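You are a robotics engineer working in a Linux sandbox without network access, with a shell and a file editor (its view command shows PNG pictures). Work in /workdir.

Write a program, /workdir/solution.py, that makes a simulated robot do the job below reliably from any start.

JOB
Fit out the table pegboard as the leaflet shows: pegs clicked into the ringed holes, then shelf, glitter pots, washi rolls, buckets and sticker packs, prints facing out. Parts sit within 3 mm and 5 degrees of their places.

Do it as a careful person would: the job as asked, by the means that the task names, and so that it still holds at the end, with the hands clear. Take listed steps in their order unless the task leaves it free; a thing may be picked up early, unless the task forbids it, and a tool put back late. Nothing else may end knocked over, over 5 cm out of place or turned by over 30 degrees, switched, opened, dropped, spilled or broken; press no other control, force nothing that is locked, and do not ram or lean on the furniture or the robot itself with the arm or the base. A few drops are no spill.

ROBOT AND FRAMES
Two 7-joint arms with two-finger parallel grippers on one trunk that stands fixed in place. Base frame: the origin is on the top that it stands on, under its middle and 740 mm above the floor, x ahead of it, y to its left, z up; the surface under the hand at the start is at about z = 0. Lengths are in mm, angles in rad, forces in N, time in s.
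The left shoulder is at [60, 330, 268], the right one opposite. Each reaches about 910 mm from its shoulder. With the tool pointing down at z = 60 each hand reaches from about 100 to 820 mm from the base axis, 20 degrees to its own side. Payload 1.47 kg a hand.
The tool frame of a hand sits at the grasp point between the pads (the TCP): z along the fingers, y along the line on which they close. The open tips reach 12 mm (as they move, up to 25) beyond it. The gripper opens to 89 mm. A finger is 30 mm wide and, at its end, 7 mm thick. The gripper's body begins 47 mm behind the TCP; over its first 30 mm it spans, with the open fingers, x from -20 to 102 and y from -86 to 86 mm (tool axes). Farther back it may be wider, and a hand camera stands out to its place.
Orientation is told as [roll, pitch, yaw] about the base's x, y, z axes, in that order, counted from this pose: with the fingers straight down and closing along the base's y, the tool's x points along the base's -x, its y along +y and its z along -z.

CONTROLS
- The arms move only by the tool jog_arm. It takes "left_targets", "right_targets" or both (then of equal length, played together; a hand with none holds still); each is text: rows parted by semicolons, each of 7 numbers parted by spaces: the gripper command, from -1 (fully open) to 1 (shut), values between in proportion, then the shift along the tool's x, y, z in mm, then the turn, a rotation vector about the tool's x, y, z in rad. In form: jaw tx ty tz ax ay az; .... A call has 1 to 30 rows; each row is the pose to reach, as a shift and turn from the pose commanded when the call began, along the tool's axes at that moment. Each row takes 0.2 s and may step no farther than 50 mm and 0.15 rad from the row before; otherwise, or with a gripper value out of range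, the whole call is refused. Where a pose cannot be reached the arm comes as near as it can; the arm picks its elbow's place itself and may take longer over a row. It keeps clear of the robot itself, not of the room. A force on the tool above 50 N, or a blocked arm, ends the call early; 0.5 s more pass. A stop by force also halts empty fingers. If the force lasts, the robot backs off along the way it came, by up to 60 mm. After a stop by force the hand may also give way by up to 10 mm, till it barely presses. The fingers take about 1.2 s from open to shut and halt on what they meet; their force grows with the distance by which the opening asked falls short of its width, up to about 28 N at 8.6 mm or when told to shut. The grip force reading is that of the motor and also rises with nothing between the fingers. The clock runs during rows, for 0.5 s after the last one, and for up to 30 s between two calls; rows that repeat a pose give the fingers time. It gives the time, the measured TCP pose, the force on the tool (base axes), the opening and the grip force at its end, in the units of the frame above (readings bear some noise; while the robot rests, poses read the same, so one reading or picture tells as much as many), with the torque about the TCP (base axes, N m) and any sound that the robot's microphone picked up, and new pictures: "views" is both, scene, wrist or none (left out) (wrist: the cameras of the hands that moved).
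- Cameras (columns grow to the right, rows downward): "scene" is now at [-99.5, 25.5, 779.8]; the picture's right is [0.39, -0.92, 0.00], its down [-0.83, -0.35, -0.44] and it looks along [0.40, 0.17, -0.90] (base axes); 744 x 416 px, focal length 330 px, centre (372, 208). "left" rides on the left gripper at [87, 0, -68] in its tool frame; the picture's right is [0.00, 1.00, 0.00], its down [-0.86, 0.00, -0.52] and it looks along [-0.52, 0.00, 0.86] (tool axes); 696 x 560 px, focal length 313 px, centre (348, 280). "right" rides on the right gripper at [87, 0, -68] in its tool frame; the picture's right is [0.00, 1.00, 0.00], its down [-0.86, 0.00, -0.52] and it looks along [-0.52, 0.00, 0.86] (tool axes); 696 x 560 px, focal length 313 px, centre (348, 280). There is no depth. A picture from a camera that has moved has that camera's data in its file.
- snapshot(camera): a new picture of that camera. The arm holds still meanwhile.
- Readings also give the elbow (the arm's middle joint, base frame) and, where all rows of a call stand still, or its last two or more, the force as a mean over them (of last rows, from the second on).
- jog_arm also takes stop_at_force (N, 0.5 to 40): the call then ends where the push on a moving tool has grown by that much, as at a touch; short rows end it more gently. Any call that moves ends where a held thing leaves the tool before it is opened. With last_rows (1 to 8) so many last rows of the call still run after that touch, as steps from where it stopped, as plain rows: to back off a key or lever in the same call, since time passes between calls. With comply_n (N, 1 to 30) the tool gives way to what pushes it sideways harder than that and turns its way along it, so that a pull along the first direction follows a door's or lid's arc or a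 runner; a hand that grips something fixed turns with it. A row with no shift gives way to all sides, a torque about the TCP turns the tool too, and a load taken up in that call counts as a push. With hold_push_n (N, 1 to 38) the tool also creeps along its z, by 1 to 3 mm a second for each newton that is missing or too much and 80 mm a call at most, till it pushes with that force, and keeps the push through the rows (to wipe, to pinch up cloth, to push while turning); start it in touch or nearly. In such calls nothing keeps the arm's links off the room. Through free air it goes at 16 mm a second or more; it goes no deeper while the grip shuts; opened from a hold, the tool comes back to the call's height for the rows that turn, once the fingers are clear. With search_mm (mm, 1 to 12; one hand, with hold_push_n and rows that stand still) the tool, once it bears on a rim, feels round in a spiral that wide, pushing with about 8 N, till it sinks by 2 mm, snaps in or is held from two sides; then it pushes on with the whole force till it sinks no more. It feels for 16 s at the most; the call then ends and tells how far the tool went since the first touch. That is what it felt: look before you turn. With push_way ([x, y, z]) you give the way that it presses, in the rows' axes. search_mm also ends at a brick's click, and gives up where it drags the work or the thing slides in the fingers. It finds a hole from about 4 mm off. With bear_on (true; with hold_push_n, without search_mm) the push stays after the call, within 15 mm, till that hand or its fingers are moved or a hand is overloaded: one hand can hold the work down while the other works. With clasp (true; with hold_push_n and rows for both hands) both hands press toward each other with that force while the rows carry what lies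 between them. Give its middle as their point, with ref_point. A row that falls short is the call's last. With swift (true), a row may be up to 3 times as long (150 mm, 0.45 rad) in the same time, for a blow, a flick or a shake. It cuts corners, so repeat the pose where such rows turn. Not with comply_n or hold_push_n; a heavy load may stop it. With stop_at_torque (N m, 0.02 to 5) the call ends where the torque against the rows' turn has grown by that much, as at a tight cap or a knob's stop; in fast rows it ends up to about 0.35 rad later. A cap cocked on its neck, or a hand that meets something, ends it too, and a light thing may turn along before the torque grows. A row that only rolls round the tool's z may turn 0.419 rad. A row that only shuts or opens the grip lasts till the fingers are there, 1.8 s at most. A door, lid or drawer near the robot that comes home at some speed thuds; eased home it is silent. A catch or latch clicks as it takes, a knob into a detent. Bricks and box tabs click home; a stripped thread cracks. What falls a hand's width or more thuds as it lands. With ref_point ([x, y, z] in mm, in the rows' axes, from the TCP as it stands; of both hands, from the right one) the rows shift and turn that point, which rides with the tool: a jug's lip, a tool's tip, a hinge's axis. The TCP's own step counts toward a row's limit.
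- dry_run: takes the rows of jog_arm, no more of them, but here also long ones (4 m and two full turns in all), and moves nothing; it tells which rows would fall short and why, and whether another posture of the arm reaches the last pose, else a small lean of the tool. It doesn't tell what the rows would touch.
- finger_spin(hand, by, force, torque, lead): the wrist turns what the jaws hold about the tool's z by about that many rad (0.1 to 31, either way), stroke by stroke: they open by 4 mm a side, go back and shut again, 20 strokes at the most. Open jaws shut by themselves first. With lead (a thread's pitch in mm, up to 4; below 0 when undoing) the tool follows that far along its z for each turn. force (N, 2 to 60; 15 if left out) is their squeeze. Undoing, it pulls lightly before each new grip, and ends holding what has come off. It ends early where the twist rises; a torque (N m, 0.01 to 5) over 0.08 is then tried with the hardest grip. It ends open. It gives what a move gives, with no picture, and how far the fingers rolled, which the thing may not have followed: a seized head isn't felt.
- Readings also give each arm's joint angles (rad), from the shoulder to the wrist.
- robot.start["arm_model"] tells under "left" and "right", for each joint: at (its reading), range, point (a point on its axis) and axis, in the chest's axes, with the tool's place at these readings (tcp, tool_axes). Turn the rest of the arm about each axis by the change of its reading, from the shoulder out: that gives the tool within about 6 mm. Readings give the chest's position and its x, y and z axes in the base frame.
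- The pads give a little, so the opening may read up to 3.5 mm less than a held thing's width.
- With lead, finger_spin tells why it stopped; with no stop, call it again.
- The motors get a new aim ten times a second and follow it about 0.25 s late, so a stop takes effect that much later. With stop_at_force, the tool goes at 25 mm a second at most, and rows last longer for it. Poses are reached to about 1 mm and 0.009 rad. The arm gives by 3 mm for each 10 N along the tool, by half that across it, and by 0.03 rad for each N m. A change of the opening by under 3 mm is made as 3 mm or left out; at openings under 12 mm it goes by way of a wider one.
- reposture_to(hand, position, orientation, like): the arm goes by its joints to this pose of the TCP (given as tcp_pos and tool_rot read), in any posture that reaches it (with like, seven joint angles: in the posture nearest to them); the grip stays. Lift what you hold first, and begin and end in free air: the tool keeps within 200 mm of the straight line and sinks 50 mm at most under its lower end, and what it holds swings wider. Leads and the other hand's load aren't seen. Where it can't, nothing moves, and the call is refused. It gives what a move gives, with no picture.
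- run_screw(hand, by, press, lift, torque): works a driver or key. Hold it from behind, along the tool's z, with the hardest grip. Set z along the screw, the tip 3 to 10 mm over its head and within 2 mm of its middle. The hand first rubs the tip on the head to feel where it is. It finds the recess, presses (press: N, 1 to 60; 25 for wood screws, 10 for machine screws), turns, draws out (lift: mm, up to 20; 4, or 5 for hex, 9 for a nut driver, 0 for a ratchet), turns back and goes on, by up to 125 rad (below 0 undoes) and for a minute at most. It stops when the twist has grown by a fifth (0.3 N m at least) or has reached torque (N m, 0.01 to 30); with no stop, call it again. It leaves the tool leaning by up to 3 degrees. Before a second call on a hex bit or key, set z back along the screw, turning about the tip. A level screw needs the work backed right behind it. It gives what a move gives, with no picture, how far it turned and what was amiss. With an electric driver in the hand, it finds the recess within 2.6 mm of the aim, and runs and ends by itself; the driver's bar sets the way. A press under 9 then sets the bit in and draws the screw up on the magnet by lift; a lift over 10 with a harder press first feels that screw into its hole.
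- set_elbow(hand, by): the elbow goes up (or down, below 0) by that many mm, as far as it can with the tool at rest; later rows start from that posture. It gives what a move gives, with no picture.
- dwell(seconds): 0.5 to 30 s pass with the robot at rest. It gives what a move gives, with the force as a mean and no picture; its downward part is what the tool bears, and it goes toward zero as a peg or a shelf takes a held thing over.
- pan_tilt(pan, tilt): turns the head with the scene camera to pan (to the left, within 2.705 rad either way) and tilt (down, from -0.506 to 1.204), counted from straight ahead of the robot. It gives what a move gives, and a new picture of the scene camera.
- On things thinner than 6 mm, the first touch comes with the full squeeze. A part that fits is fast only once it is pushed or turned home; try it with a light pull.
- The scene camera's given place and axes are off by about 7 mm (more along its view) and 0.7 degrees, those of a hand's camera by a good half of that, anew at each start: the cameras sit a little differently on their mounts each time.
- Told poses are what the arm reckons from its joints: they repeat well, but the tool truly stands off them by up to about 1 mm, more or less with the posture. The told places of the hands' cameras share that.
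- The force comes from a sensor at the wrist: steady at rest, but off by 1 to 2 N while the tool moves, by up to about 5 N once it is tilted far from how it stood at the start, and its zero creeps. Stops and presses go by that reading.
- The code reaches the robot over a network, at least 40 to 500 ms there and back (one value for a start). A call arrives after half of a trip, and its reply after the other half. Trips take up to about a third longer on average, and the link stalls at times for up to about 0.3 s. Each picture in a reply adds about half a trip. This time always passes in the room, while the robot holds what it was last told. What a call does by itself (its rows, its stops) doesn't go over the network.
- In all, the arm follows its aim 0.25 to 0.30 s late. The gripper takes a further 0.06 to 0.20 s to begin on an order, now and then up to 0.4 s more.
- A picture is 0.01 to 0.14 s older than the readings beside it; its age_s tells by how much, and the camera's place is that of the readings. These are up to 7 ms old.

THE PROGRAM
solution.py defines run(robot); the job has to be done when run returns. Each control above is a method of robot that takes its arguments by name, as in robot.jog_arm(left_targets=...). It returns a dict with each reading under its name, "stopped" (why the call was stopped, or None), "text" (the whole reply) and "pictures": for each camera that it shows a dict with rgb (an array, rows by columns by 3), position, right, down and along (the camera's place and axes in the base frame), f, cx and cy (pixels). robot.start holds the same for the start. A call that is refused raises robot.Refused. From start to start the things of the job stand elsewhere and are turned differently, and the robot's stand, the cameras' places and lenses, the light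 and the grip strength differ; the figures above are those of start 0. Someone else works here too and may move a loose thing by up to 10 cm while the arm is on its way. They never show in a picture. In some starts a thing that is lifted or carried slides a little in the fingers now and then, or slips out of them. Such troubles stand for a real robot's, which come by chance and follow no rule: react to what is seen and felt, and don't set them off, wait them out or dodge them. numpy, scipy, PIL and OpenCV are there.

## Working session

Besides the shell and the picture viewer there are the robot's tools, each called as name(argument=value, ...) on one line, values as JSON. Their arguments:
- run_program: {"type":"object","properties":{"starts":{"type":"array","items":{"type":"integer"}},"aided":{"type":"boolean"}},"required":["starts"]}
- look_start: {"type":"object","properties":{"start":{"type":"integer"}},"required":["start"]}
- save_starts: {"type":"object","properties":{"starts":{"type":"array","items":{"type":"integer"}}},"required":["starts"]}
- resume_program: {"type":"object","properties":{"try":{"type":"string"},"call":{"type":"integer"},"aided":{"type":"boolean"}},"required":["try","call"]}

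Start 0 reads:
time: 0.0
left_tcp_pos: [255.6, 386.0, 515.4]
left_tool_rot: [0.0, -0.002, 0.0]
left_contact_force: [0.0, 0.0, 0.0]
left_wrist_torque: [0.0, 0.0, 0.0]
left_opening: 88.9
left_grasp_force: 0.0
left_joint angles: [-0.915, -0.71, 0.248, 1.73, 0.188, 2.098, 2.513]
left_elbow: [-23.0, 201.0, 523.1]
right_tcp_pos: [315.5, 55.9, 388.8]
right_tool_rot: [0.0, 0.0, 0.0]
right_contact_force: [0.0, 0.0, 0.0]
right_wrist_torque: [0.0, 0.0, 0.0]
right_opening: 88.9
right_grasp_force: 0.1
right_joint angles: [0.911, -0.031, 0.073, 1.614, 0.002, 1.559, -2.157]
right_elbow: [82.9, -294.0, 562.9]
chest position: [0.1, -0.1, 268.0]
chest axes: [[1.0, 0.0, 0.0], [0.0, 1.0, 0.0], [0.0, 0.0, 1.0]]
head pan, tilt: [0.4, 1.115]
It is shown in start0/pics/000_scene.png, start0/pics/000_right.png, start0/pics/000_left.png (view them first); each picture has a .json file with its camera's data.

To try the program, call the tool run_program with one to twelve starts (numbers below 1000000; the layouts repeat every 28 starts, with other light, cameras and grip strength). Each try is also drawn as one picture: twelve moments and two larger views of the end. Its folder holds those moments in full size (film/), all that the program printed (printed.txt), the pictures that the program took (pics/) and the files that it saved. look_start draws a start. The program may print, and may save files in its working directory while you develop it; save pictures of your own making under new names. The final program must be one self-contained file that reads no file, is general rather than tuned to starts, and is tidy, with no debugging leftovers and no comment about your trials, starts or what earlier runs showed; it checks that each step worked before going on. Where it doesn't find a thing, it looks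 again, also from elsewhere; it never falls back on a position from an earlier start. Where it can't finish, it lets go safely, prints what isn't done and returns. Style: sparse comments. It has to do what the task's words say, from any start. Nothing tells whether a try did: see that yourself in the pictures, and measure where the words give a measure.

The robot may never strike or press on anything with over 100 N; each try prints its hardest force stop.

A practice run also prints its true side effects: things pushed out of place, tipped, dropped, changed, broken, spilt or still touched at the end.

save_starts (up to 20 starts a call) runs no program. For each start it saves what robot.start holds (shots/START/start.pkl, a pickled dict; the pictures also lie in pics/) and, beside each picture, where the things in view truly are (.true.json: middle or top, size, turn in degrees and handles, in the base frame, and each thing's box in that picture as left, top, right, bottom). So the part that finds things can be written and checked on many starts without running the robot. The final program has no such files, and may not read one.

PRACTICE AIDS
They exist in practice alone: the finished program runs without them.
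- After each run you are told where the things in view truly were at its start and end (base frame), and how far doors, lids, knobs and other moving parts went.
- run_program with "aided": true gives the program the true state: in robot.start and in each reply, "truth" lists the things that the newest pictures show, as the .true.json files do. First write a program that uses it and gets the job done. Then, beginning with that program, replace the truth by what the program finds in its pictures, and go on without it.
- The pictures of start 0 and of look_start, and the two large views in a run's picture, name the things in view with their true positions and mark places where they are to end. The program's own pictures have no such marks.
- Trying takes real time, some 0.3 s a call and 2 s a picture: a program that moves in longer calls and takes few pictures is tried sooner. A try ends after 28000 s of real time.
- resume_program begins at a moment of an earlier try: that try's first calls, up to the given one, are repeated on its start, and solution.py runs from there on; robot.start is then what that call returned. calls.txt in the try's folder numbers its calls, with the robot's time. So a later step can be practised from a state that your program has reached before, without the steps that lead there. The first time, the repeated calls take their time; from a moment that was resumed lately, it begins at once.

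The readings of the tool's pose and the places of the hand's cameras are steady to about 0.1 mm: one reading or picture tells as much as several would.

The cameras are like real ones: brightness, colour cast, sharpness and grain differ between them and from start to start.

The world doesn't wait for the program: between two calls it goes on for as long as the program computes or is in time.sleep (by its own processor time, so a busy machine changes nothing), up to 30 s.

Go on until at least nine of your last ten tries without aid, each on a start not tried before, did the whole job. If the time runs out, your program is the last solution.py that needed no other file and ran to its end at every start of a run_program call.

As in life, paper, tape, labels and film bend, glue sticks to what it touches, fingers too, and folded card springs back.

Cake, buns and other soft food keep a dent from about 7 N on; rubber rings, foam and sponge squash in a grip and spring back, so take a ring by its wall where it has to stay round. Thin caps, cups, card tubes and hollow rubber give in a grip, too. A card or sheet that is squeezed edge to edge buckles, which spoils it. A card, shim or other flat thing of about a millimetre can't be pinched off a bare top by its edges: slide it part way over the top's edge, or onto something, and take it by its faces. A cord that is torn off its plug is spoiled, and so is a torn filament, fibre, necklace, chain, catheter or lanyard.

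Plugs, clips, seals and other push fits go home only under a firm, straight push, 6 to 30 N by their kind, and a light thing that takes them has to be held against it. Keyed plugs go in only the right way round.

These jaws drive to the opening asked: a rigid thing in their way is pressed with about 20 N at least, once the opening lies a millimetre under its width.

```bash
cd /workdir; ls -laR . | head -50; for f in start0/pics/*.json; do echo $f; cat $f; echo; done; nproc; free -g; python3 -V
```

```text
.:
total 16
drwxr-xr-x  4 agent agent 4096 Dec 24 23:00 .
drwxr-xr-x 22 root  root  4096 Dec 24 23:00 ..
drwxr-xr-x  2 agent agent 4096 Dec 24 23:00 pics
drwxr-xr-x  3 agent agent 4096 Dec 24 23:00 start0

./pics:
total 8
drwxr-xr-x 2 agent agent 4096 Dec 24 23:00 .
drwxr-xr-x 4 agent agent 4096 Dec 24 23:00 ..

./start0:
total 12
drwxr-xr-x 3 agent agent 4096 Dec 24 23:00 .
drwxr-xr-x 4 agent agent 4096 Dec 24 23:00 ..
drwxr-xr-x 2 agent agent 4096 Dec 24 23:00 pics

./start0/pics:
total 1580
drwxr-xr-x 2 agent agent   4096 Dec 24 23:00 .
drwxr-xr-x 3 agent agent   4096 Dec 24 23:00 ..
-rw-r--r-- 1 agent agent    192 Jan  1  1970 000_left.json
-rw-r--r-- 1 agent agent 526434 Jan  1  1970 000_left.png
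-rw-r--r-- 1 agent agent    191 Jan  1  1970 000_right.json
-rw-r--r-- 1 agent agent 609073 Jan  1  1970 000_right.png
-rw-r--r-- 1 agent agent    191 Jan  1  1970 000_scene.json
-rw-r--r-- 1 agent agent 457223 Jan  1  1970 000_scene.png
start0/pics/000_left.json
{"position": [168.7, 385.6, 583.2], "right": [-0.0004, 1.0, 0.0004], "down": [0.8549, 0.0001, 0.5187], "along": [0.5186, 0.0006, -0.8549], "f": 313.2, "cx": 348.0, "cy": 280.0, "age_s": 0.023}
start0/pics/000_right.json
{"position": [229.4, 54.1, 456.4], "right": [-0.0013, 1.0, -0.0005], "down": [0.8561, 0.0014, 0.5169], "along": [0.5169, 0.0002, -0.8561], "f": 313.2, "cx": 348.0, "cy": 280.0, "age_s": 0.02}
start0/pics/000_scene.json
{"position": [-99.5, 25.5, 779.8], "right": [0.3896, -0.921, 0.0], "down": [-0.8273, -0.35, -0.4394], "along": [0.4047, 0.1712, -0.8983], "f": 330.0, "cx": 372.0, "cy": 208.0, "age_s": 0.025}
2
               total        used        free      shared  buff/cache   available
Mem:               3           0           3           0           0           3
Swap:              0           0           0
Python 3.13.15
```

View /workdir/start0/pics/000_scene.png

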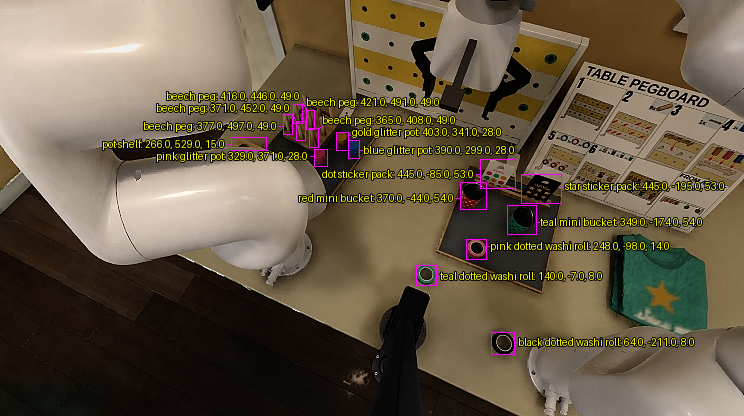

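View /workdir/start0/pics/000_right.png

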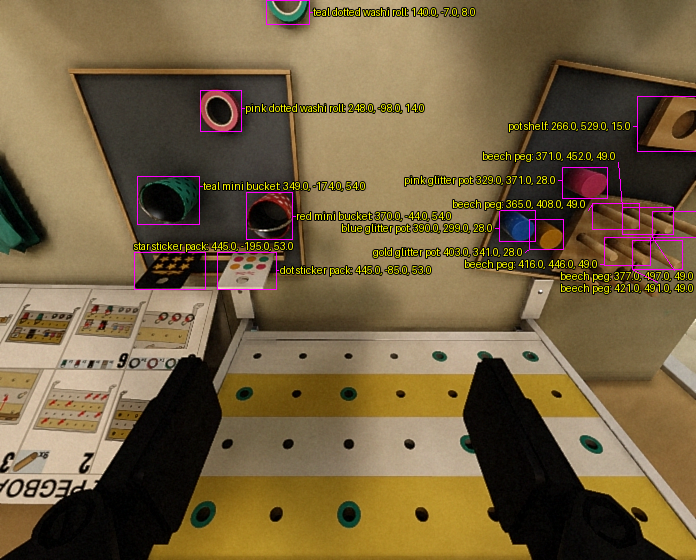

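View /workdir/start0/pics/000_left.png

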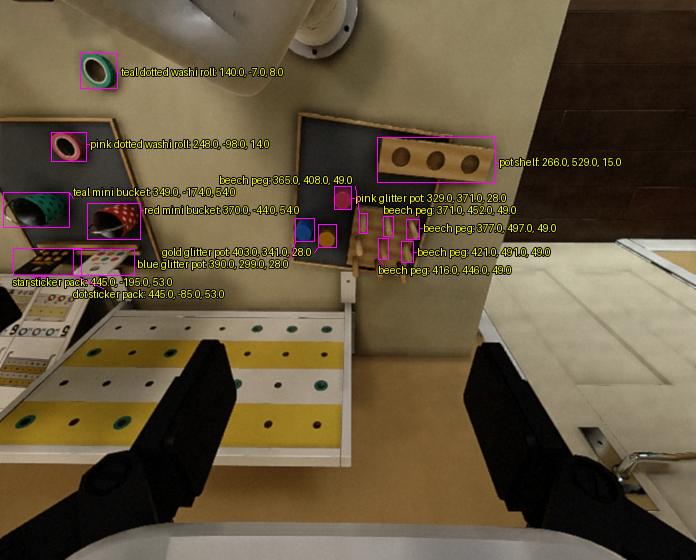

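save_starts(starts=[0,1,2,3,4,5,6,7,8,9,10,11,12,13,14,15,16,17,18,19])

```text
shots/0: start.pkl, pics/000_scene.true.json, pics/000_right.true.json, pics/000_left.true.json
shots/1: start.pkl, pics/000_scene.true.json, pics/000_right.true.json, pics/000_left.true.json
shots/2: start.pkl, pics/000_scene.true.json, pics/000_right.true.json, pics/000_left.true.json
shots/3: start.pkl, pics/000_scene.true.json, pics/000_right.true.json, pics/000_left.true.json
shots/4: start.pkl, pics/000_scene.true.json, pics/000_right.true.json, pics/000_left.true.json
shots/5: start.pkl, pics/000_scene.true.json, pics/000_right.true.json, pics/000_left.true.json
shots/6: start.pkl, pics/000_scene.true.json, pics/000_right.true.json, pics/000_left.true.json
shots/7: start.pkl, pics/000_scene.true.json, pics/000_right.true.json, pics/000_left.true.json
shots/8: start.pkl, pics/000_scene.true.json, pics/000_right.true.json, pics/000_left.true.json
shots/9: start.pkl, pics/000_scene.true.json, pics/000_right.true.json, pics/000_left.true.json
shots/10: start.pkl, pics/000_scene.true.json, pics/000_right.true.json, pics/000_left.true.json
shots/11: start.pkl, pics/000_scene.true.json, pics/000_right.true.json, pics/000_left.true.json
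shots/12: start.pkl, pics/000_scene.true.json, pics/000_right.true.json, pics/000_left.true.json
shots/13: start.pkl, pics/000_scene.true.json, pics/000_right.true.json, pics/000_left.true.json
shots/14: start.pkl, pics/000_scene.true.json, pics/000_right.true.json, pics/000_left.true.json
shots/15: start.pkl, pics/000_scene.true.json, pics/000_right.true.json, pics/000_left.true.json
shots/16: start.pkl, pics/000_scene.true.json, pics/000_right.true.json, pics/000_left.true.json
shots/17: start.pkl, pics/000_scene.true.json, pics/000_right.true.json, pics/000_left.true.json
shots/18: start.pkl, pics/000_scene.true.json, pics/000_right.true.json, pics/000_left.true.json
shots/19: start.pkl, pics/000_scene.true.json, pics/000_right.true.json, pics/000_left.true.json
```

look_start(start=1)

```text
time: 0.0
left_tcp_pos: [383.8, 538.9, 495.3]
left_tool_rot: [0.0, 0.0, 0.002]
left_contact_force: [0.0, 0.0, 0.0]
left_wrist_torque: [0.0, 0.0, 0.0]
left_opening: 88.8
left_grasp_force: 0.1
left_joint angles: [-0.817, -0.161, 0.204, 1.424, 0.035, 1.876, 2.539]
left_elbow: [69.8, 325.2, 564.9]
right_tcp_pos: [391.0, 10.9, 388.7]
right_tool_rot: [0.0, 0.0, 0.002]
right_contact_force: [0.0, 0.0, 0.0]
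right_wrist_torque: [0.0, 0.0, 0.0]
right_opening: 88.8
right_grasp_force: 0.1
right_joint angles: [0.728, 0.012, 0.073, 1.566, -0.002, 1.564, -2.342]
right_elbow: [99.0, -290.0, 560.1]
chest position: [0.1, 0.0, 268.0]
chest axes: [[1.0, 0.0004, 0.0], [-0.0004, 1.0, 0.0], [0.0, 0.0, 1.0]]
head pan, tilt: [0.311, 1.045]
pictures: runs/002_start1/pics/000_scene.png, runs/002_start1/pics/000_right.png, runs/002_start1/pics/000_left.png
```

save_starts(starts=[20,21,22,23,24,25,26,27])

```text
shots/20: start.pkl, pics/000_scene.true.json, pics/000_right.true.json, pics/000_left.true.json
shots/21: start.pkl, pics/000_scene.true.json, pics/000_right.true.json, pics/000_left.true.json
shots/22: start.pkl, pics/000_scene.true.json, pics/000_right.true.json, pics/000_left.true.json
shots/23: start.pkl, pics/000_scene.true.json, pics/000_right.true.json, pics/000_left.true.json
shots/24: start.pkl, pics/000_scene.true.json, pics/000_right.true.json, pics/000_left.true.json
shots/25: start.pkl, pics/000_scene.true.json, pics/000_right.true.json, pics/000_left.true.json
shots/26: start.pkl, pics/000_scene.true.json, pics/000_right.true.json, pics/000_left.true.json
shots/27: start.pkl, pics/000_scene.true.json, pics/000_right.true.json, pics/000_left.true.json
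```

```bash
cd /workdir; ls shots/0 shots/0/pics; cat shots/0/pics/000_scene.true.json; echo; python3 -c "
import pickle
d=pickle.load(open('shots/0/start.pkl','rb'))
for k,v in d.items():
    if k=='pictures':
        for c,p in v.items(): print(c,{a:(b if a!='rgb' else b.shape) for a,b in p.items()})
    else: print(k,':',v)
"
```

```text
shots/0:
pics
start.pkl

shots/0/pics:
000_left.json
000_left.png
000_left.true.json
000_right.json
000_right.png
000_right.true.json
000_scene.json
000_scene.png
000_scene.true.json
{"time_s": 0.0, "things": [{"name": "pot shelf", "centre": [266.0, 529.0, 15.0], "size": [190.0, 54.0, 23.0], "yaw": -96.0, "tilt": 2, "foot_top_z": [1.0, 29.0], "box": [231, 137, 266, 150]}, {"name": "gold glitter pot", "centre": [403.0, 341.0, 28.0], "size": [30.0, 30.0, 44.0], "yaw": -8.0, "tilt": 0, "foot_top_z": [6.0, 50.0], "box": [336, 132, 348, 150]}, {"name": "pink glitter pot", "centre": [329.0, 371.0, 28.0], "size": [30.0, 30.0, 44.0], "yaw": 72.0, "tilt": 0, "foot_top_z": [6.0, 50.0], "box": [314, 149, 327, 166]}, {"name": "blue glitter pot", "centre": [390.0, 299.0, 28.0], "size": [30.0, 30.0, 44.0], "yaw": -10.0, "tilt": 0, "foot_top_z": [6.0, 50.0], "box": [348, 140, 359, 158]}, {"name": "black dotted washi roll", "centre": [64.0, -211.0, 8.0], "size": [44.0, 44.0, 15.0], "yaw": 40.0, "tilt": 0, "foot_top_z": [0.0, 15.0], "box": [491, 332, 514, 354]}, {"name": "pink dotted washi roll", "centre": [248.0, -98.0, 14.0], "size": [44.0, 44.0, 15.0], "yaw": 157.0, "tilt": 0, "foot_top_z": [6.0, 21.0], "box": [466, 239, 486, 259]}, {"name": "teal dotted washi roll", "centre": [140.0, -7.0, 8.0], "size": [44.0, 44.0, 15.0], "yaw": 154.0, "tilt": 0, "foot_top_z": [0.0, 15.0], "box": [416, 265, 436, 285]}, {"name": "teal mini bucket", "centre": [349.0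, -174.0, 54.0], "size": [59.0, 51.0, 96.0], "yaw": 39.0, "tilt": 0, "foot_top_z": [6.0, 102.0], "box": [507, 205, 536, 234]}, {"name": "red mini bucket", "centre": [370.0, -44.0, 54.0], "size": [59.0, 51.0, 96.0], "yaw": 90.0, "tilt": 0, "foot_top_z": [6.0, 102.0], "box": [460, 182, 486, 209]}, {"name": "star sticker pack", "centre": [445.0, -195.0, 53.0], "size": [62.0, 4.0, 95.0], "yaw": -90.0, "tilt": 7, "foot_top_z": [6.0, 101.0], "box": [521, 174, 561, 203]}, {"name": "dot sticker pack", "centre": [445.0, -85.0, 53.0], "size": [62.0, 4.0, 95.0], "yaw": -90.0, "tilt": 7, "foot_top_z": [6.0, 101.0], "box": [480, 159, 515, 188]}, {"name": "beech peg", "centre": [377.0, 497.0, 49.0], "size": [12.0, 12.0, 85.0], "yaw": 82.0, "tilt": 0, "foot_top_z": [6.0, 91.0], "box": [283, 114, 292, 134]}, {"name": "beech peg", "centre": [371.0, 452.0, 49.0], "size": [12.0, 12.0, 85.0], "yaw": 82.0, "tilt": 0, "foot_top_z": [6.0, 91.0], "box": [296, 121, 305, 140]}, {"name": "beech peg", "centre": [365.0, 408.0, 49.0], "size": [12.0, 12.0, 85.0], "yaw": 82.0, "tilt": 0, "foot_top_z": [6.0, 91.0], "box": [309, 128, 318, 147]}, {"name": "beech peg", "centre": [421.0, 491.0, 49.0], "size": [12.0, 12.0, 85.0], "yaw": 82.0, "tilt": 0, "foot_top_z": [6.0, 91.0], "box": [293, 104, 302, 123]}, {"name": "beech peg", "centre": [416.0, 446.0, 49.0], "size": [12.0, 12.0, 85.0], "yaw": 82.0, "tilt": 0, "foot_top_z": [6.0, 91.0], "box": [306, 110, 314, 129]}]}
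stopped : None
text : time: 0.0
left_tcp_pos: [255.6, 386.0, 515.4]
left_tool_rot: [0.0, -0.002, 0.0]
left_contact_force: [0.0, 0.0, 0.0]
left_wrist_torque: [0.0, 0.0, 0.0]
left_opening: 88.9
left_grasp_force: 0.0
left_joint angles: [-0.915, -0.71, 0.248, 1.73, 0.188, 2.098, 2.513]
left_elbow: [-23.0, 201.0, 523.1]
right_tcp_pos: [315.5, 55.9, 388.8]
right_tool_rot: [0.0, 0.0, 0.0]
right_contact_force: [0.0, 0.0, 0.0]
right_wrist_torque: [0.0, 0.0, 0.0]
right_opening: 88.9
right_grasp_force: 0.1
right_joint angles: [0.911, -0.031, 0.073, 1.614, 0.002, 1.559, -2.157]
right_elbow: [82.9, -294.0, 562.9]
chest position: [0.1, -0.1, 268.0]
chest axes: [[1.0, 0.0, 0.0], [0.0, 1.0, 0.0], [0.0, 0.0, 1.0]]
head pan, tilt: [0.4, 1.115]
time : 0.0
left_tcp_pos : [255.6, 386.0, 515.4]
left_tool_rot : [0.0, -0.002, 0.0]
left_contact_force : [0.0, 0.0, 0.0]
left_wrist_torque : [0.0, 0.0, 0.0]
left_opening : 88.9
left_grasp_force : 0.0
left_joint angles : [-0.915, -0.71, 0.248, 1.73, 0.188, 2.098, 2.513]
left_elbow : [-23.0, 201.0, 523.1]
right_tcp_pos : [315.5, 55.9, 388.8]
right_tool_rot : [0.0, 0.0, 0.0]
right_contact_force : [0.0, 0.0, 0.0]
right_wrist_torque : [0.0, 0.0, 0.0]
right_opening : 88.9
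right_grasp_force : 0.1
right_joint angles : [0.911, -0.031, 0.073, 1.614, 0.002, 1.559, -2.157]
right_elbow : [82.9, -294.0, 562.9]
chest position : [0.1, -0.1, 268.0]
chest axes : [[1.0, 0.0, 0.0], [0.0, 1.0, 0.0], [0.0, 0.0, 1.0]]
head pan, tilt : [0.4, 1.115]
scene {'position': array([-99.5,  25.5, 779.8]), 'right': array([ 0.3896, -0.921 ,  0.    ]), 'down': array([-0.8273, -0.35  , -0.4394]), 'along': array([ 0.4047,  0.1712, -0.8983]), 'f': 330.0, 'cx': 372.0, 'cy': 208.0, 'age_s': 0.025, 'rgb': (416, 744, 3)}
right {'position': array([229.4,  54.1, 456.4]), 'right': array([-1.3e-03,  1.0e+00, -5.0e-04]), 'down': array([0.8561, 0.0014, 0.5169]), 'along': array([ 5.169e-01,  2.000e-04, -8.561e-01]), 'f': 313.2, 'cx': 348.0, 'cy': 280.0, 'age_s': 0.02, 'rgb': (560, 696, 3)}
left {'position': array([168.7, 385.6, 583.2]), 'right': array([-4.e-04,  1.e+00,  4.e-04]), 'down': array([8.549e-01, 1.000e-04, 5.187e-01]), 'along': array([ 5.186e-01,  6.000e-04, -8.549e-01]), 'f': 313.2, 'cx': 348.0, 'cy': 280.0, 'age_s': 0.023, 'rgb': (560, 696, 3)}
arm_model : {'left': {'at': [-0.91455, -0.71052, 0.24819, 1.7291, 0.18815, 2.09789, 2.51258], 'range': [[-3.05433, 3.05433], [-2.02458, 2.05949], [-3.05433, 3.05433], [-0.05236, 3.15905], [-3.05433, 3.05433], [-1.65806, 3.10669], [-3.05433, 3.05433]], 'point': [[60.0, 330.0, 0.0], [60.0, 330.0, 0.0], [-56.6, 178.6, 222.1], [-22.9, 201.3, 255.3], [193.5, 341.1, 494.0], [193.5, 341.1, 494.0], [255.2, 385.8, 397.2]], 'axis': [[0.0, 0.0, -1.0], [-0.7922, 0.6102, 0.0], [0.398, 0.5168, -0.758], [-0.6543, 0.7391, 0.1603], [-0.6977, -0.5082, -0.5049], [-0.5882, 0.8087, -0.0011], [-0.0025, -0.0004, 1.0]], 'slides': [False, False, False, False, False, False, False], 'tcp': [255.6, 385.9, 247.4], 'tool_axes': [[-1.0, 0.0001, -0.0025], [0.0001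, 1.0, 0.0004], [0.0025, 0.0004, -1.0]]}, 'right': {'at': [0.91071, -0.03124, 0.07365, 1.6146, 0.00157, 1.55823, -2.15793], 'range': [[-3.05433, 3.05433], [-2.02458, 2.05949], [-3.05433, 3.05433], [-0.05236, 3.15905], [-3.05433, 3.05433], [-1.65806, 3.10669], [-3.05433, 3.05433]], 'point': [[60.0, -330.0, 0.0], [60.0, -330.0, 0.0], [54.4, -337.2, 292.9], [83.4, -293.5, 294.5], [273.4, -7.4, 367.7], [273.4, -7.4, 367.7], [315.5, 55.9, 270.7]], 'axis': [[0.0, 0.0, 1.0], [-0.79, 0.6132, 0.0], [-0.0192, -0.0247, 0.9995], [-0.8329, 0.5534, -0.0023], [0.5534, 0.8328, -0.0126], [-0.8329, 0.5534, -0.0008], [0.0007, -0.0004, -1.0]], 'slides': [False, False, False, False, False, False, False], 'tcp': [315.6, 55.8, 120.9], 'tool_axes': [[-1.0, -0.0006, -0.0007], [-0.0006, 1.0, -0.0004], [0.0007, -0.0004, -1.0]]}}
```

View /workdir/runs/002_start1/pics/000_scene.png

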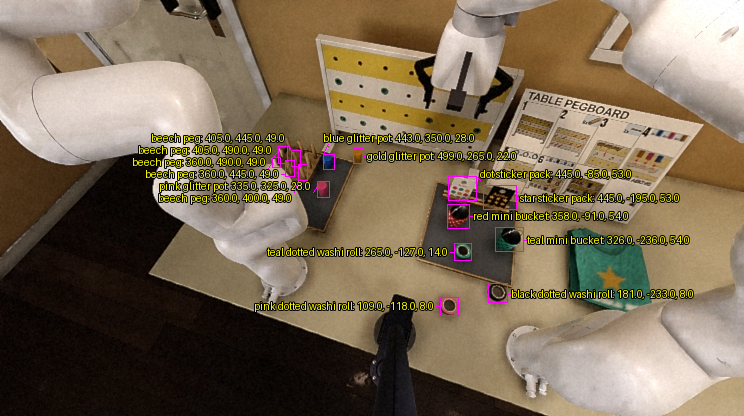

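```bash
cd /workdir; mkdir -p tmp; cat > tmp/mont.py <<'E'
import pickle,json,numpy as np,cv2
from PIL import Image
for g in range(4):
    ims=[]
    for s in range(g*7,g*7+8):
        s=min(s,27)
        d=pickle.load(open(f'shots/{s}/start.pkl','rb'))
        im=d['pictures']['scene']['rgb'].copy()
        cv2.putText(im,str(s),(10,30),0,1,(255,0,0),2)
        ims.append(im)
    Image.fromarray(np.vstack([np.hstack(ims[i:i+2]) for i in range(0,8,2)])).save(f'tmp/m{g}.png')
for s in range(28):
    T={}
    for c in ('scene','left','right'):
        for t in json.load(open(f'shots/{s}/pics/000_{c}.true.json'))['things']:
            T[(t['name'],tuple(t['centre']))]=t
    d=pickle.load(open(f'shots/{s}/start.pkl','rb'))
    print(s,'L',d['left_tcp_pos'],'R',d['right_tcp_pos'],d['head pan, tilt'], d['chest position'])
    print('   ',' | '.join(f"{k[0].replace(' glitter','').replace(' dotted washi','').replace(' mini','').replace(' sticker','')} {int(k[1][0])},{int(k[1][1])},{int(k[1][2])} y{int(t['yaw'])} t{t['tilt']}" for k,t in sorted(T.items()) if 'peg' not in k[0]))
    P=np.array([k[1] for k in T if 'peg' in k[0]])
    print('    pegs',len(P),P.min(0) if len(P) else '',P.max(0) if len(P) else '', set(t['yaw'] for k,t in T.items() if 'peg' in k[0]))
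E
python3 tmp/mont.py
```

```text
0 L [255.6, 386.0, 515.4] R [315.5, 55.9, 388.8] [0.4, 1.115] [0.1, -0.1, 268.0]
    black roll 64,-211,8 y40 t0 | blue pot 390,299,28 y-10 t0 | dot pack 445,-85,53 y-90 t7 | gold pot 403,341,28 y-8 t0 | pink roll 248,-98,14 y157 t0 | pink pot 329,371,28 y72 t0 | pot shelf 266,529,15 y-96 t2 | red bucket 370,-44,54 y90 t0 | star pack 445,-195,53 y-90 t7 | teal roll 140,-7,8 y154 t0 | teal bucket 349,-174,54 y39 t0
    pegs 5 [365. 408.  49.] [421. 497.  49.] {82.0}
1 L [383.8, 538.9, 495.3] R [391.0, 10.9, 388.7] [0.311, 1.045] [0.1, 0.0, 268.0]
    black roll 181,-233,8 y152 t0 | blue pot 443,350,28 y-141 t0 | dot pack 445,-85,53 y-90 t7 | gold pot 499,265,22 y-165 t0 | pink roll 109,-118,8 y42 t0 | pink pot 335,325,28 y90 t0 | pot shelf 216,476,15 y-168 t2 | red bucket 358,-91,54 y-54 t0 | star pack 445,-195,53 y-90 t7 | teal roll 265,-127,14 y24 t0 | teal bucket 326,-236,54 y-68 t0
    pegs 5 [360. 400.  49.] [405. 490.  49.] {90.0}
2 L [357.9, 157.8, 451.1] R [360.9, -153.0, 449.6] [-0.103, 1.004] [0.0, -0.1, 268.0]
    black roll 280,-360,14 y-146 t0 | blue pot 390,114,28 y90 t0 | dot pack 445,-285,53 y-90 t7 | gold pot 450,115,28 y90 t0 | pink roll 153,-228,8 y-68 t0 | pink pot 310,237,28 y2 t0 | pot shelf 202,104,15 y20 t2 | red bucket 345,-242,54 y26 t0 | star pack 445,-395,53 y-90 t7 | teal bucket 366,-443,54 y167 t0
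    pegs 6 [354. 189.  49.] [400. 280.  49.] {90.0}
3 L [350.7, 464.2, 511.1] R [318.7, 34.5, 388.9] [0.145, 0.997] [-0.1, 0.0, 268.0]
    black roll 146,-213,8 y-37 t0 | blue pot 388,281,28 y9 t0 | dot pack 450,-68,53 y-89 t7 | gold pot 461,315,28 y95 t0 | pink roll 184,-54,8 y-22 t0 | pink pot 336,272,28 y78 t0 | pot shelf 235,444,16 y102 t1 | red bucket 387,-23,54 y41 t0 | star pack 446,-179,54 y-89 t0 | teal roll 255,-206,14 y-34 t0 | teal bucket 370,-221,54 y32 t0
    pegs 5 [353. 382.  49.] [401. 475.  49.] {95.0}
4 L [390.9, 25.7, 458.5] R [311.0, -238.3, 500.0] [-0.325, 0.997] [0.0, 0.0, 268.2]
    black roll 286,-449,14 y-82 t0 | blue pot 400,3,28 y107 t0 | dot pack 445,-385,53 y-90 t7 | gold pot 451,47,28 y138 t0 | pink roll 161,-401,8 y42 t0 | pink pot 354,-34,28 y-58 t0 | pot shelf 231,47,16 y-123 t2 | red bucket 384,-365,54 y70 t0 | star pack 445,-495,53 y-90 t7 | teal roll 174,-517,8 y94 t0 | teal bucket 382,-466,54 y40 t0
    pegs 5 [318.  64.  49.] [374. 163.  49.] {107.0}
5 L [355.8, 427.6, 500.3] R [320.1, 15.8, 477.8] [0.253, 1.025] [0.0, -0.2, 268.1]
    black roll 257,-218,14 y90 t0 | blue pot 385,353,28 y93 t0 | dot pack 445,-85,53 y-90 t7 | gold pot 445,385,28 y134 t0 | pink roll 109,-201,8 y-113 t0 | pink pot 326,349,28 y93 t0 | pot shelf 240,512,16 y114 t2 | red bucket 395,-49,54 y92 t0 | star pack 445,-195,53 y-90 t7 | teal roll 259,-70,14 y84 t0 | teal bucket 312,-143,54 y-166 t0
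    pegs 5 [341. 426.  49.] [389. 518.  49.] {93.0}
6 L [364.9, 142.0, 431.8] R [372.5, -120.1, 440.4] [-0.237, 1.063] [0.1, -0.2, 268.1]
    black roll 161,-210,8 y-116 t0 | blue pot 319,214,28 y74 t0 | dot pack 448,-288,53 y-88 t7 | gold pot 439,131,28 y28 t0 | pink roll 263,-286,14 y-7 t0 | pink pot 325,159,28 y94 t0 | pot shelf 163,162,15 y10 t2 | red bucket 385,-301,54 y13 t0 | star pack 451,-398,53 y-88 t7 | teal roll 185,-287,8 y-16 t0 | teal bucket 373,-445,54 y145 t0
    pegs 5 [358. 192.  49.] [410. 282.  49.] {85.0}
7 L [368.4, 133.0, 458.0] R [323.8, -219.9, 424.5] [-0.288, 1.052] [0.2, 0.0, 267.9]
    black roll 212,-397,14 y157 t0 | blue pot 248,85,28 y14 t0 | dot pack 395,-335,53 y-90 t7 | gold pot 395,58,28 y94 t0 | pink roll 187,-290,14 y146 t0 | pink pot 281,24,28 y-26 t0 | pot shelf 197,257,15 y76 t2 | red bucket 288,-308,54 y71 t0 | star pack 395,-445,53 y-90 t7 | teal bucket 326,-407,54 y123 t0
    pegs 6 [290. 126.  49.] [341. 219.  49.] {94.0}
8 L [356.4, 511.5, 508.6] R [317.1, 46.1, 388.5] [0.307, 1.021] [0.2, -0.0, 268.0]
    black roll 243,-2,14 y-139 t0 | blue pot 304,456,28 y94 t0 | dot pack 445,15,53 y-90 t7 | gold pot 449,399,28 y72 t0 | pink roll 129,-116,8 y39 t0 | pink pot 393,381,28 y52 t0 | pot shelf 236,535,16 y-81 t1 | red bucket 347,58,54 y-41 t0 | star pack 445,-95,53 y-90 t7 | teal roll 80,97,8 y-172 t0 | teal bucket 367,-92,54 y134 t0
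    pegs 5 [348. 483.  49.] [396. 576.  49.] {94.0}
9 L [265.9, 287.6, 499.3] R [390.3, 29.0, 388.3] [0.642, 1.037] [-0.1, 0.0, 268.1]
    black roll 289,95,14 y133 t0 | blue pot 445,529,28 y46 t0 | dot pack 445,115,53 y-90 t7 | gold pot 301,605,28 y83 t0 | pink roll 111,133,8 y44 t0 | pink pot 367,535,28 y122 t0 | pot shelf 159,617,15 y-36 t2 | red bucket 378,138,54 y-33 t0 | star pack 445,5,53 y-90 t7 | teal roll 101,16,8 y-142 t0 | teal bucket 377,49,54 y101 t0
    pegs 5 [320. 620.  49.] [373. 717.  49.] {101.0}
10 L [368.2, 399.8, 497.0] R [317.3, 42.2, 388.2] [0.527, 1.066] [-0.0, 0.1, 268.0]
    black roll 136,-160,8 y-45 t0 | blue pot 398,439,28 y87 t0 | dot pack 445,15,53 y-90 t7 | gold pot 458,436,28 y87 t0 | pink roll 237,42,14 y-152 t0 | pink pot 306,486,28 y-115 t0 | pot shelf 232,624,15 y-64 t2 | red bucket 350,31,54 y-23 t0 | star pack 445,-95,53 y-90 t7 | teal roll 124,59,8 y129 t0 | teal bucket 386,-106,54 y-152 t0
    pegs 5 [367. 516.  49.] [417. 606.  49.] {86.0}
11 L [381.6, 505.3, 492.8] R [384.5, 74.2, 388.5] [0.387, 1.026] [-0.2, 0.0, 267.9]
    black roll 257,-118,14 y90 t0 | blue pot 402,421,28 y103 t0 | dot pack 445,15,53 y-90 t7 | gold pot 441,460,28 y-153 t0 | pink roll 99,-57,8 y-179 t0 | pink pot 355,407,28 y70 t0 | pot shelf 193,515,15 y27 t2 | red bucket 360,-19,54 y-95 t0 | star pack 445,-95,53 y-90 t7 | teal roll 127,67,8 y-135 t0 | teal bucket 325,-92,54 y-177 t0
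    pegs 5 [331. 486.  49.] [385. 584.  49.] {103.0}
12 L [310.5, 395.9, 511.1] R [392.1, 4.6, 423.4] [0.265, 1.059] [-0.3, 0.0, 267.9]
    black roll 80,-157,8 y-118 t0 | blue pot 497,260,22 y25 t0 | dot pack 445,-85,53 y-90 t7 | gold pot 413,342,28 y-97 t0 | pink roll 260,-106,14 y121 t0 | pink pot 299,469,28 y159 t0 | pot shelf 216,356,16 y82 t1 | red bucket 357,-59,54 y151 t0 | star pack 445,-195,53 y-90 t7 | teal roll 110,-49,8 y-118 t0 | teal bucket 347,-158,54 y150 t0
    pegs 5 [332. 408.  49.] [394. 497.  49.] {79.0}
13 L [355.6, 412.9, 505.4] R [390.6, 27.5, 388.1] [0.436, 1.031] [0.0, 0.0, 268.1]
    black roll 182,26,8 y-82 t0 | blue pot 386,412,28 y112 t0 | dot pack 439,15,54 y-90 t0 | gold pot 458,424,28 y90 t0 | pink roll 110,-19,8 y-54 t0 | pink pot 306,426,28 y-41 t0 | pot shelf 169,464,15 y-27 t2 | red bucket 313,58,54 y136 t0 | star pack 445,-95,53 y-90 t7 | teal roll 257,-40,14 y90 t0 | teal bucket 322,-97,54 y93 t0
    pegs 5 [363. 500.  49.] [409. 590.  49.] {90.0}
14 L [261.5, 291.1, 465.1] R [319.0, -33.0, 487.9] [0.157, 1.045] [0.1, -0.0, 267.9]
    black roll 266,-293,14 y108 t0 | blue pot 419,344,28 y161 t0 | dot pack 445,-135,53 y-90 t7 | gold pot 438,282,28 y-43 t0 | pink roll 232,-181,14 y-102 t0 | pink pot 315,281,28 y43 t0 | pot shelf 204,292,16 y-105 t1 | red bucket 342,-88,54 y-76 t0 | star pack 445,-245,53 y-90 t7 | teal roll 85,-235,8 y67 t0 | teal bucket 361,-233,54 y115 t0
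    pegs 5 [320. 378.  49.] [369. 472.  49.] {96.0}
15 L [186.3, 710.1, 463.5] R [319.5, 20.0, 458.6] [0.333, 1.007] [-0.2, -0.1, 268.0]
    black roll 129,3,8 y140 t0 | blue pot 380,457,28 y167 t0 | dot pack 445,15,53 y-90 t7 | gold pot 459,400,28 y78 t0 | pink roll 277,3,14 y-117 t0 | pink pot 307,415,28 y-26 t0 | pot shelf 253,557,16 y98 t1 | red bucket 371,3,54 y29 t0 | star pack 445,-95,53 y-90 t7 | teal roll 133,-116,8 y-113 t0 | teal bucket 348,-116,54 y-109 t0
    pegs 5 [360. 500.  49.] [405. 590.  49.] {90.0}
16 L [375.4, 451.2, 487.3] R [316.1, 50.6, 428.2] [0.283, 1.047] [-0.0, -0.0, 268.0]
    black roll 86,-198,8 y141 t0 | blue pot 383,351,28 y84 t0 | dot pack 450,-73,53 y-89 t7 | gold pot 436,321,28 y-74 t0 | pink roll 156,-79,8 y5 t0 | pink pot 309,349,28 y47 t0 | pot shelf 229,492,15 y-151 t2 | red bucket 360,-31,54 y-62 t0 | star pack 452,-183,53 y-89 t7 | teal roll 252,-221,14 y154 t0 | teal bucket 399,-113,54 y90 t0
    pegs 5 [356. 429.  49.] [411. 519.  49.] {84.0}
17 L [186.2, 710.1, 419.6] R [314.8, 59.5, 441.5] [0.77, 0.948] [0.1, 0.0, 268.0]
    black roll 115,141,8 y-176 t0 | blue pot 304,584,28 y-91 t0 | dot pack 445,115,53 y-90 t7 | gold pot 377,552,28 y-73 t0 | pink roll 159,73,8 y177 t0 | pink pot 500,651,22 y80 t0 | pot shelf 82,502,12 y63 t0 | red bucket 356,100,54 y-113 t0 | star pack 445,5,53 y-90 t7 | teal roll 264,-40,14 y-169 t0 | teal bucket 382,-30,54 y2 t0
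    pegs 5 [360. 600.  49.] [405. 690.  49.] {90.0}
18 L [379.3, 96.5, 481.3] R [323.1, -221.1, 428.0] [-0.464, 1.115] [-0.1, 0.0, 268.1]
    black roll 208,-398,14 y-112 t0 | blue pot 304,64,28 y172 t0 | dot pack 395,-335,53 y-90 t7 | gold pot 367,38,28 y78 t0 | pink roll 207,-312,14 y90 t0 | pink pot 253,152,28 y-126 t0 | pot shelf 158,67,16 y-10 t1 | red bucket 315,-302,54 y-12 t0 | star pack 395,-445,53 y-90 t7 | teal bucket 332,-434,54 y130 t0
    pegs 6 [289. 122.  49.] [352. 219.  49.] {78.0}
19 L [331.5, 463.1, 417.2] R [320.4, 5.6, 486.7] [1.014, 0.979] [0.0, 0.1, 267.7]
    black roll 62,140,8 y99 t0 | blue pot 347,557,28 y93 t0 | dot pack 401,185,53 y-90 t7 | gold pot 401,583,28 y43 t0 | pink roll 209,166,14 y-99 t0 | pink pot 288,576,28 y-17 t0 | pot shelf 143,607,15 y56 t2 | red bucket 279,219,54 y-72 t0 | star pack 401,75,53 y-90 t7 | teal roll 92,210,8 y86 t0 | teal bucket 329,38,54 y165 t0
    pegs 5 [302. 630.  49.] [349. 722.  49.] {93.0}
20 L [313.4, 66.8, 491.2] R [323.8, -221.2, 494.8] [-0.368, 1.049] [-0.0, 0.1, 267.9]
    black roll 208,-455,14 y73 t0 | blue pot 339,83,28 y-11 t0 | dot pack 427,-383,53 y-107 t7 | gold pot 440,42,28 y84 t0 | pink roll 127,-455,8 y116 t0 | pink pot 322,37,28 y159 t0 | pot shelf 201,172,15 y-45 t2 | red bucket 330,-307,54 y71 t0 | star pack 395,-489,53 y-107 t7 | teal roll 223,-351,14 y-70 t0 | teal bucket 344,-452,54 y-82 t0
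    pegs 5 [354. 127.  49.] [408. 216.  49.] {84.0}
21 L [286.1, 266.9, 468.1] R [317.2, -47.6, 409.1] [0.019, 1.042] [-0.2, -0.0, 267.9]
    black roll 278,-145,14 y9 t0 | blue pot 308,327,28 y-68 t0 | dot pack 445,-185,53 y-90 t7 | gold pot 406,163,28 y123 t0 | pink roll 66,-133,8 y81 t0 | pink pot 330,376,28 y170 t0 | pot shelf 237,340,18 y69 t0 | red bucket 357,-192,54 y141 t0 | star pack 445,-295,53 y-90 t7 | teal roll 248,-221,14 y24 t0 | teal bucket 362,-324,54 y45 t0
    pegs 5 [339. 282.  49.] [409. 368.  49.] {72.0}
22 L [68.3, 730.4, 433.9] R [319.5, 17.0, 433.3] [0.679, 0.998] [-0.1, 0.2, 268.2]
    black roll 61,210,8 y-166 t0 | blue pot 328,589,28 y6 t0 | dot pack 396,171,53 y-90 t7 | gold pot 383,575,28 y105 t0 | pink roll 208,193,14 y90 t0 | pink pot 268,526,28 y-130 t0 | pot shelf 94,565,15 y56 t2 | red bucket 292,147,54 y-179 t0 | star pack 396,61,53 y-90 t7 | teal roll 108,11,8 y-5 t0 | teal bucket 328,65,54 y28 t0
    pegs 5 [249. 623.  49.] [304. 722.  49.] {105.0}
23 L [68.2, 730.8, 456.6] R [320.3, 7.1, 496.4] [0.616, 1.012] [-0.0, -0.0, 267.9]
    black roll 133,85,8 y-173 t0 | blue pot 386,511,28 y-170 t0 | dot pack 451,126,53 y-91 t7 | gold pot 311,670,28 y136 t0 | pink roll 134,193,8 y-143 t0 | pink pot 330,473,28 y175 t0 | pot shelf 175,558,15 y37 t2 | red bucket 358,171,54 y70 t0 | star pack 449,16,53 y-91 t7 | teal roll 272,-19,14 y117 t0 | teal bucket 395,53,54 y71 t0
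    pegs 5 [348. 570.  49.] [397. 659.  49.] {87.0}
24 L [65.8, 623.8, 519.0] R [317.4, 42.7, 388.9] [0.628, 1.028] [0.1, 0.0, 267.9]
    black roll 99,215,8 y-133 t0 | blue pot 300,517,28 y74 t0 | dot pack 395,165,53 y-90 t7 | gold pot 371,513,28 y132 t0 | pink roll 219,137,14 y-168 t0 | pink pot 260,573,28 y-137 t0 | pot shelf 106,686,15 y128 t2 | red bucket 291,212,54 y109 t0 | star pack 395,55,53 y-90 t7 | teal roll 25,131,8 y-87 t0 | teal bucket 279,20,54 y-160 t0
    pegs 5 [279. 628.  49.] [329. 718.  49.] {87.0}
25 L [328.2, 430.7, 510.9] R [391.8, 0.2, 440.9] [0.4, 1.077] [0.1, -0.2, 267.8]
    black roll 92,-44,8 y146 t0 | blue pot 349,332,28 y88 t0 | dot pack 395,-85,53 y-90 t7 | gold pot 409,330,28 y88 t0 | pink roll 197,-43,14 y179 t0 | pink pot 279,347,28 y-80 t0 | pot shelf 187,509,16 y137 t1 | red bucket 305,-65,54 y-81 t0 | star pack 395,-195,53 y-90 t7 | teal roll 218,-209,14 y-35 t0 | teal bucket 292,-195,54 y-90 t0
    pegs 5 [317. 409.  49.] [365. 499.  49.] {87.0}
26 L [332.5, 206.6, 465.9] R [378.2, -98.6, 431.1] [-0.037, 1.033] [0.1, -0.2, 268.3]
    black roll 74,-182,8 y-140 t0 | blue pot 346,206,28 y30 t0 | dot pack 450,-183,53 y-90 t7 | gold pot 406,197,28 y-5 t0 | pink roll 263,-162,14 y90 t0 | pink pot 320,339,28 y177 t0 | pot shelf 211,182,15 y-165 t2 | red bucket 348,-184,54 y-90 t0 | star pack 451,-293,53 y-90 t7 | teal roll 177,-130,8 y-103 t0 | teal bucket 368,-268,54 y83 t0
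    pegs 5 [353. 292.  49.] [399. 382.  49.] {90.0}
27 L [365.8, 140.5, 433.8] R [359.7, -154.2, 471.7] [-0.236, 1.009] [0.1, -0.0, 268.0]
    black roll 126,-249,8 y-160 t0 | blue pot 421,136,28 y-74 t0 | dot pack 445,-285,53 y-90 t7 | gold pot 468,127,28 y100 t0 | pink roll 275,-252,14 y10 t0 | pink pot 324,159,28 y-158 t0 | pot shelf 263,167,18 y-80 t0 | red bucket 342,-285,54 y-90 t0 | star pack 445,-395,53 y-90 t7 | teal roll 232,-365,14 y46 t0 | teal bucket 326,-361,54 y-165 t0
    pegs 5 [345. 184.  49.] [397. 281.  49.] {100.0}
```

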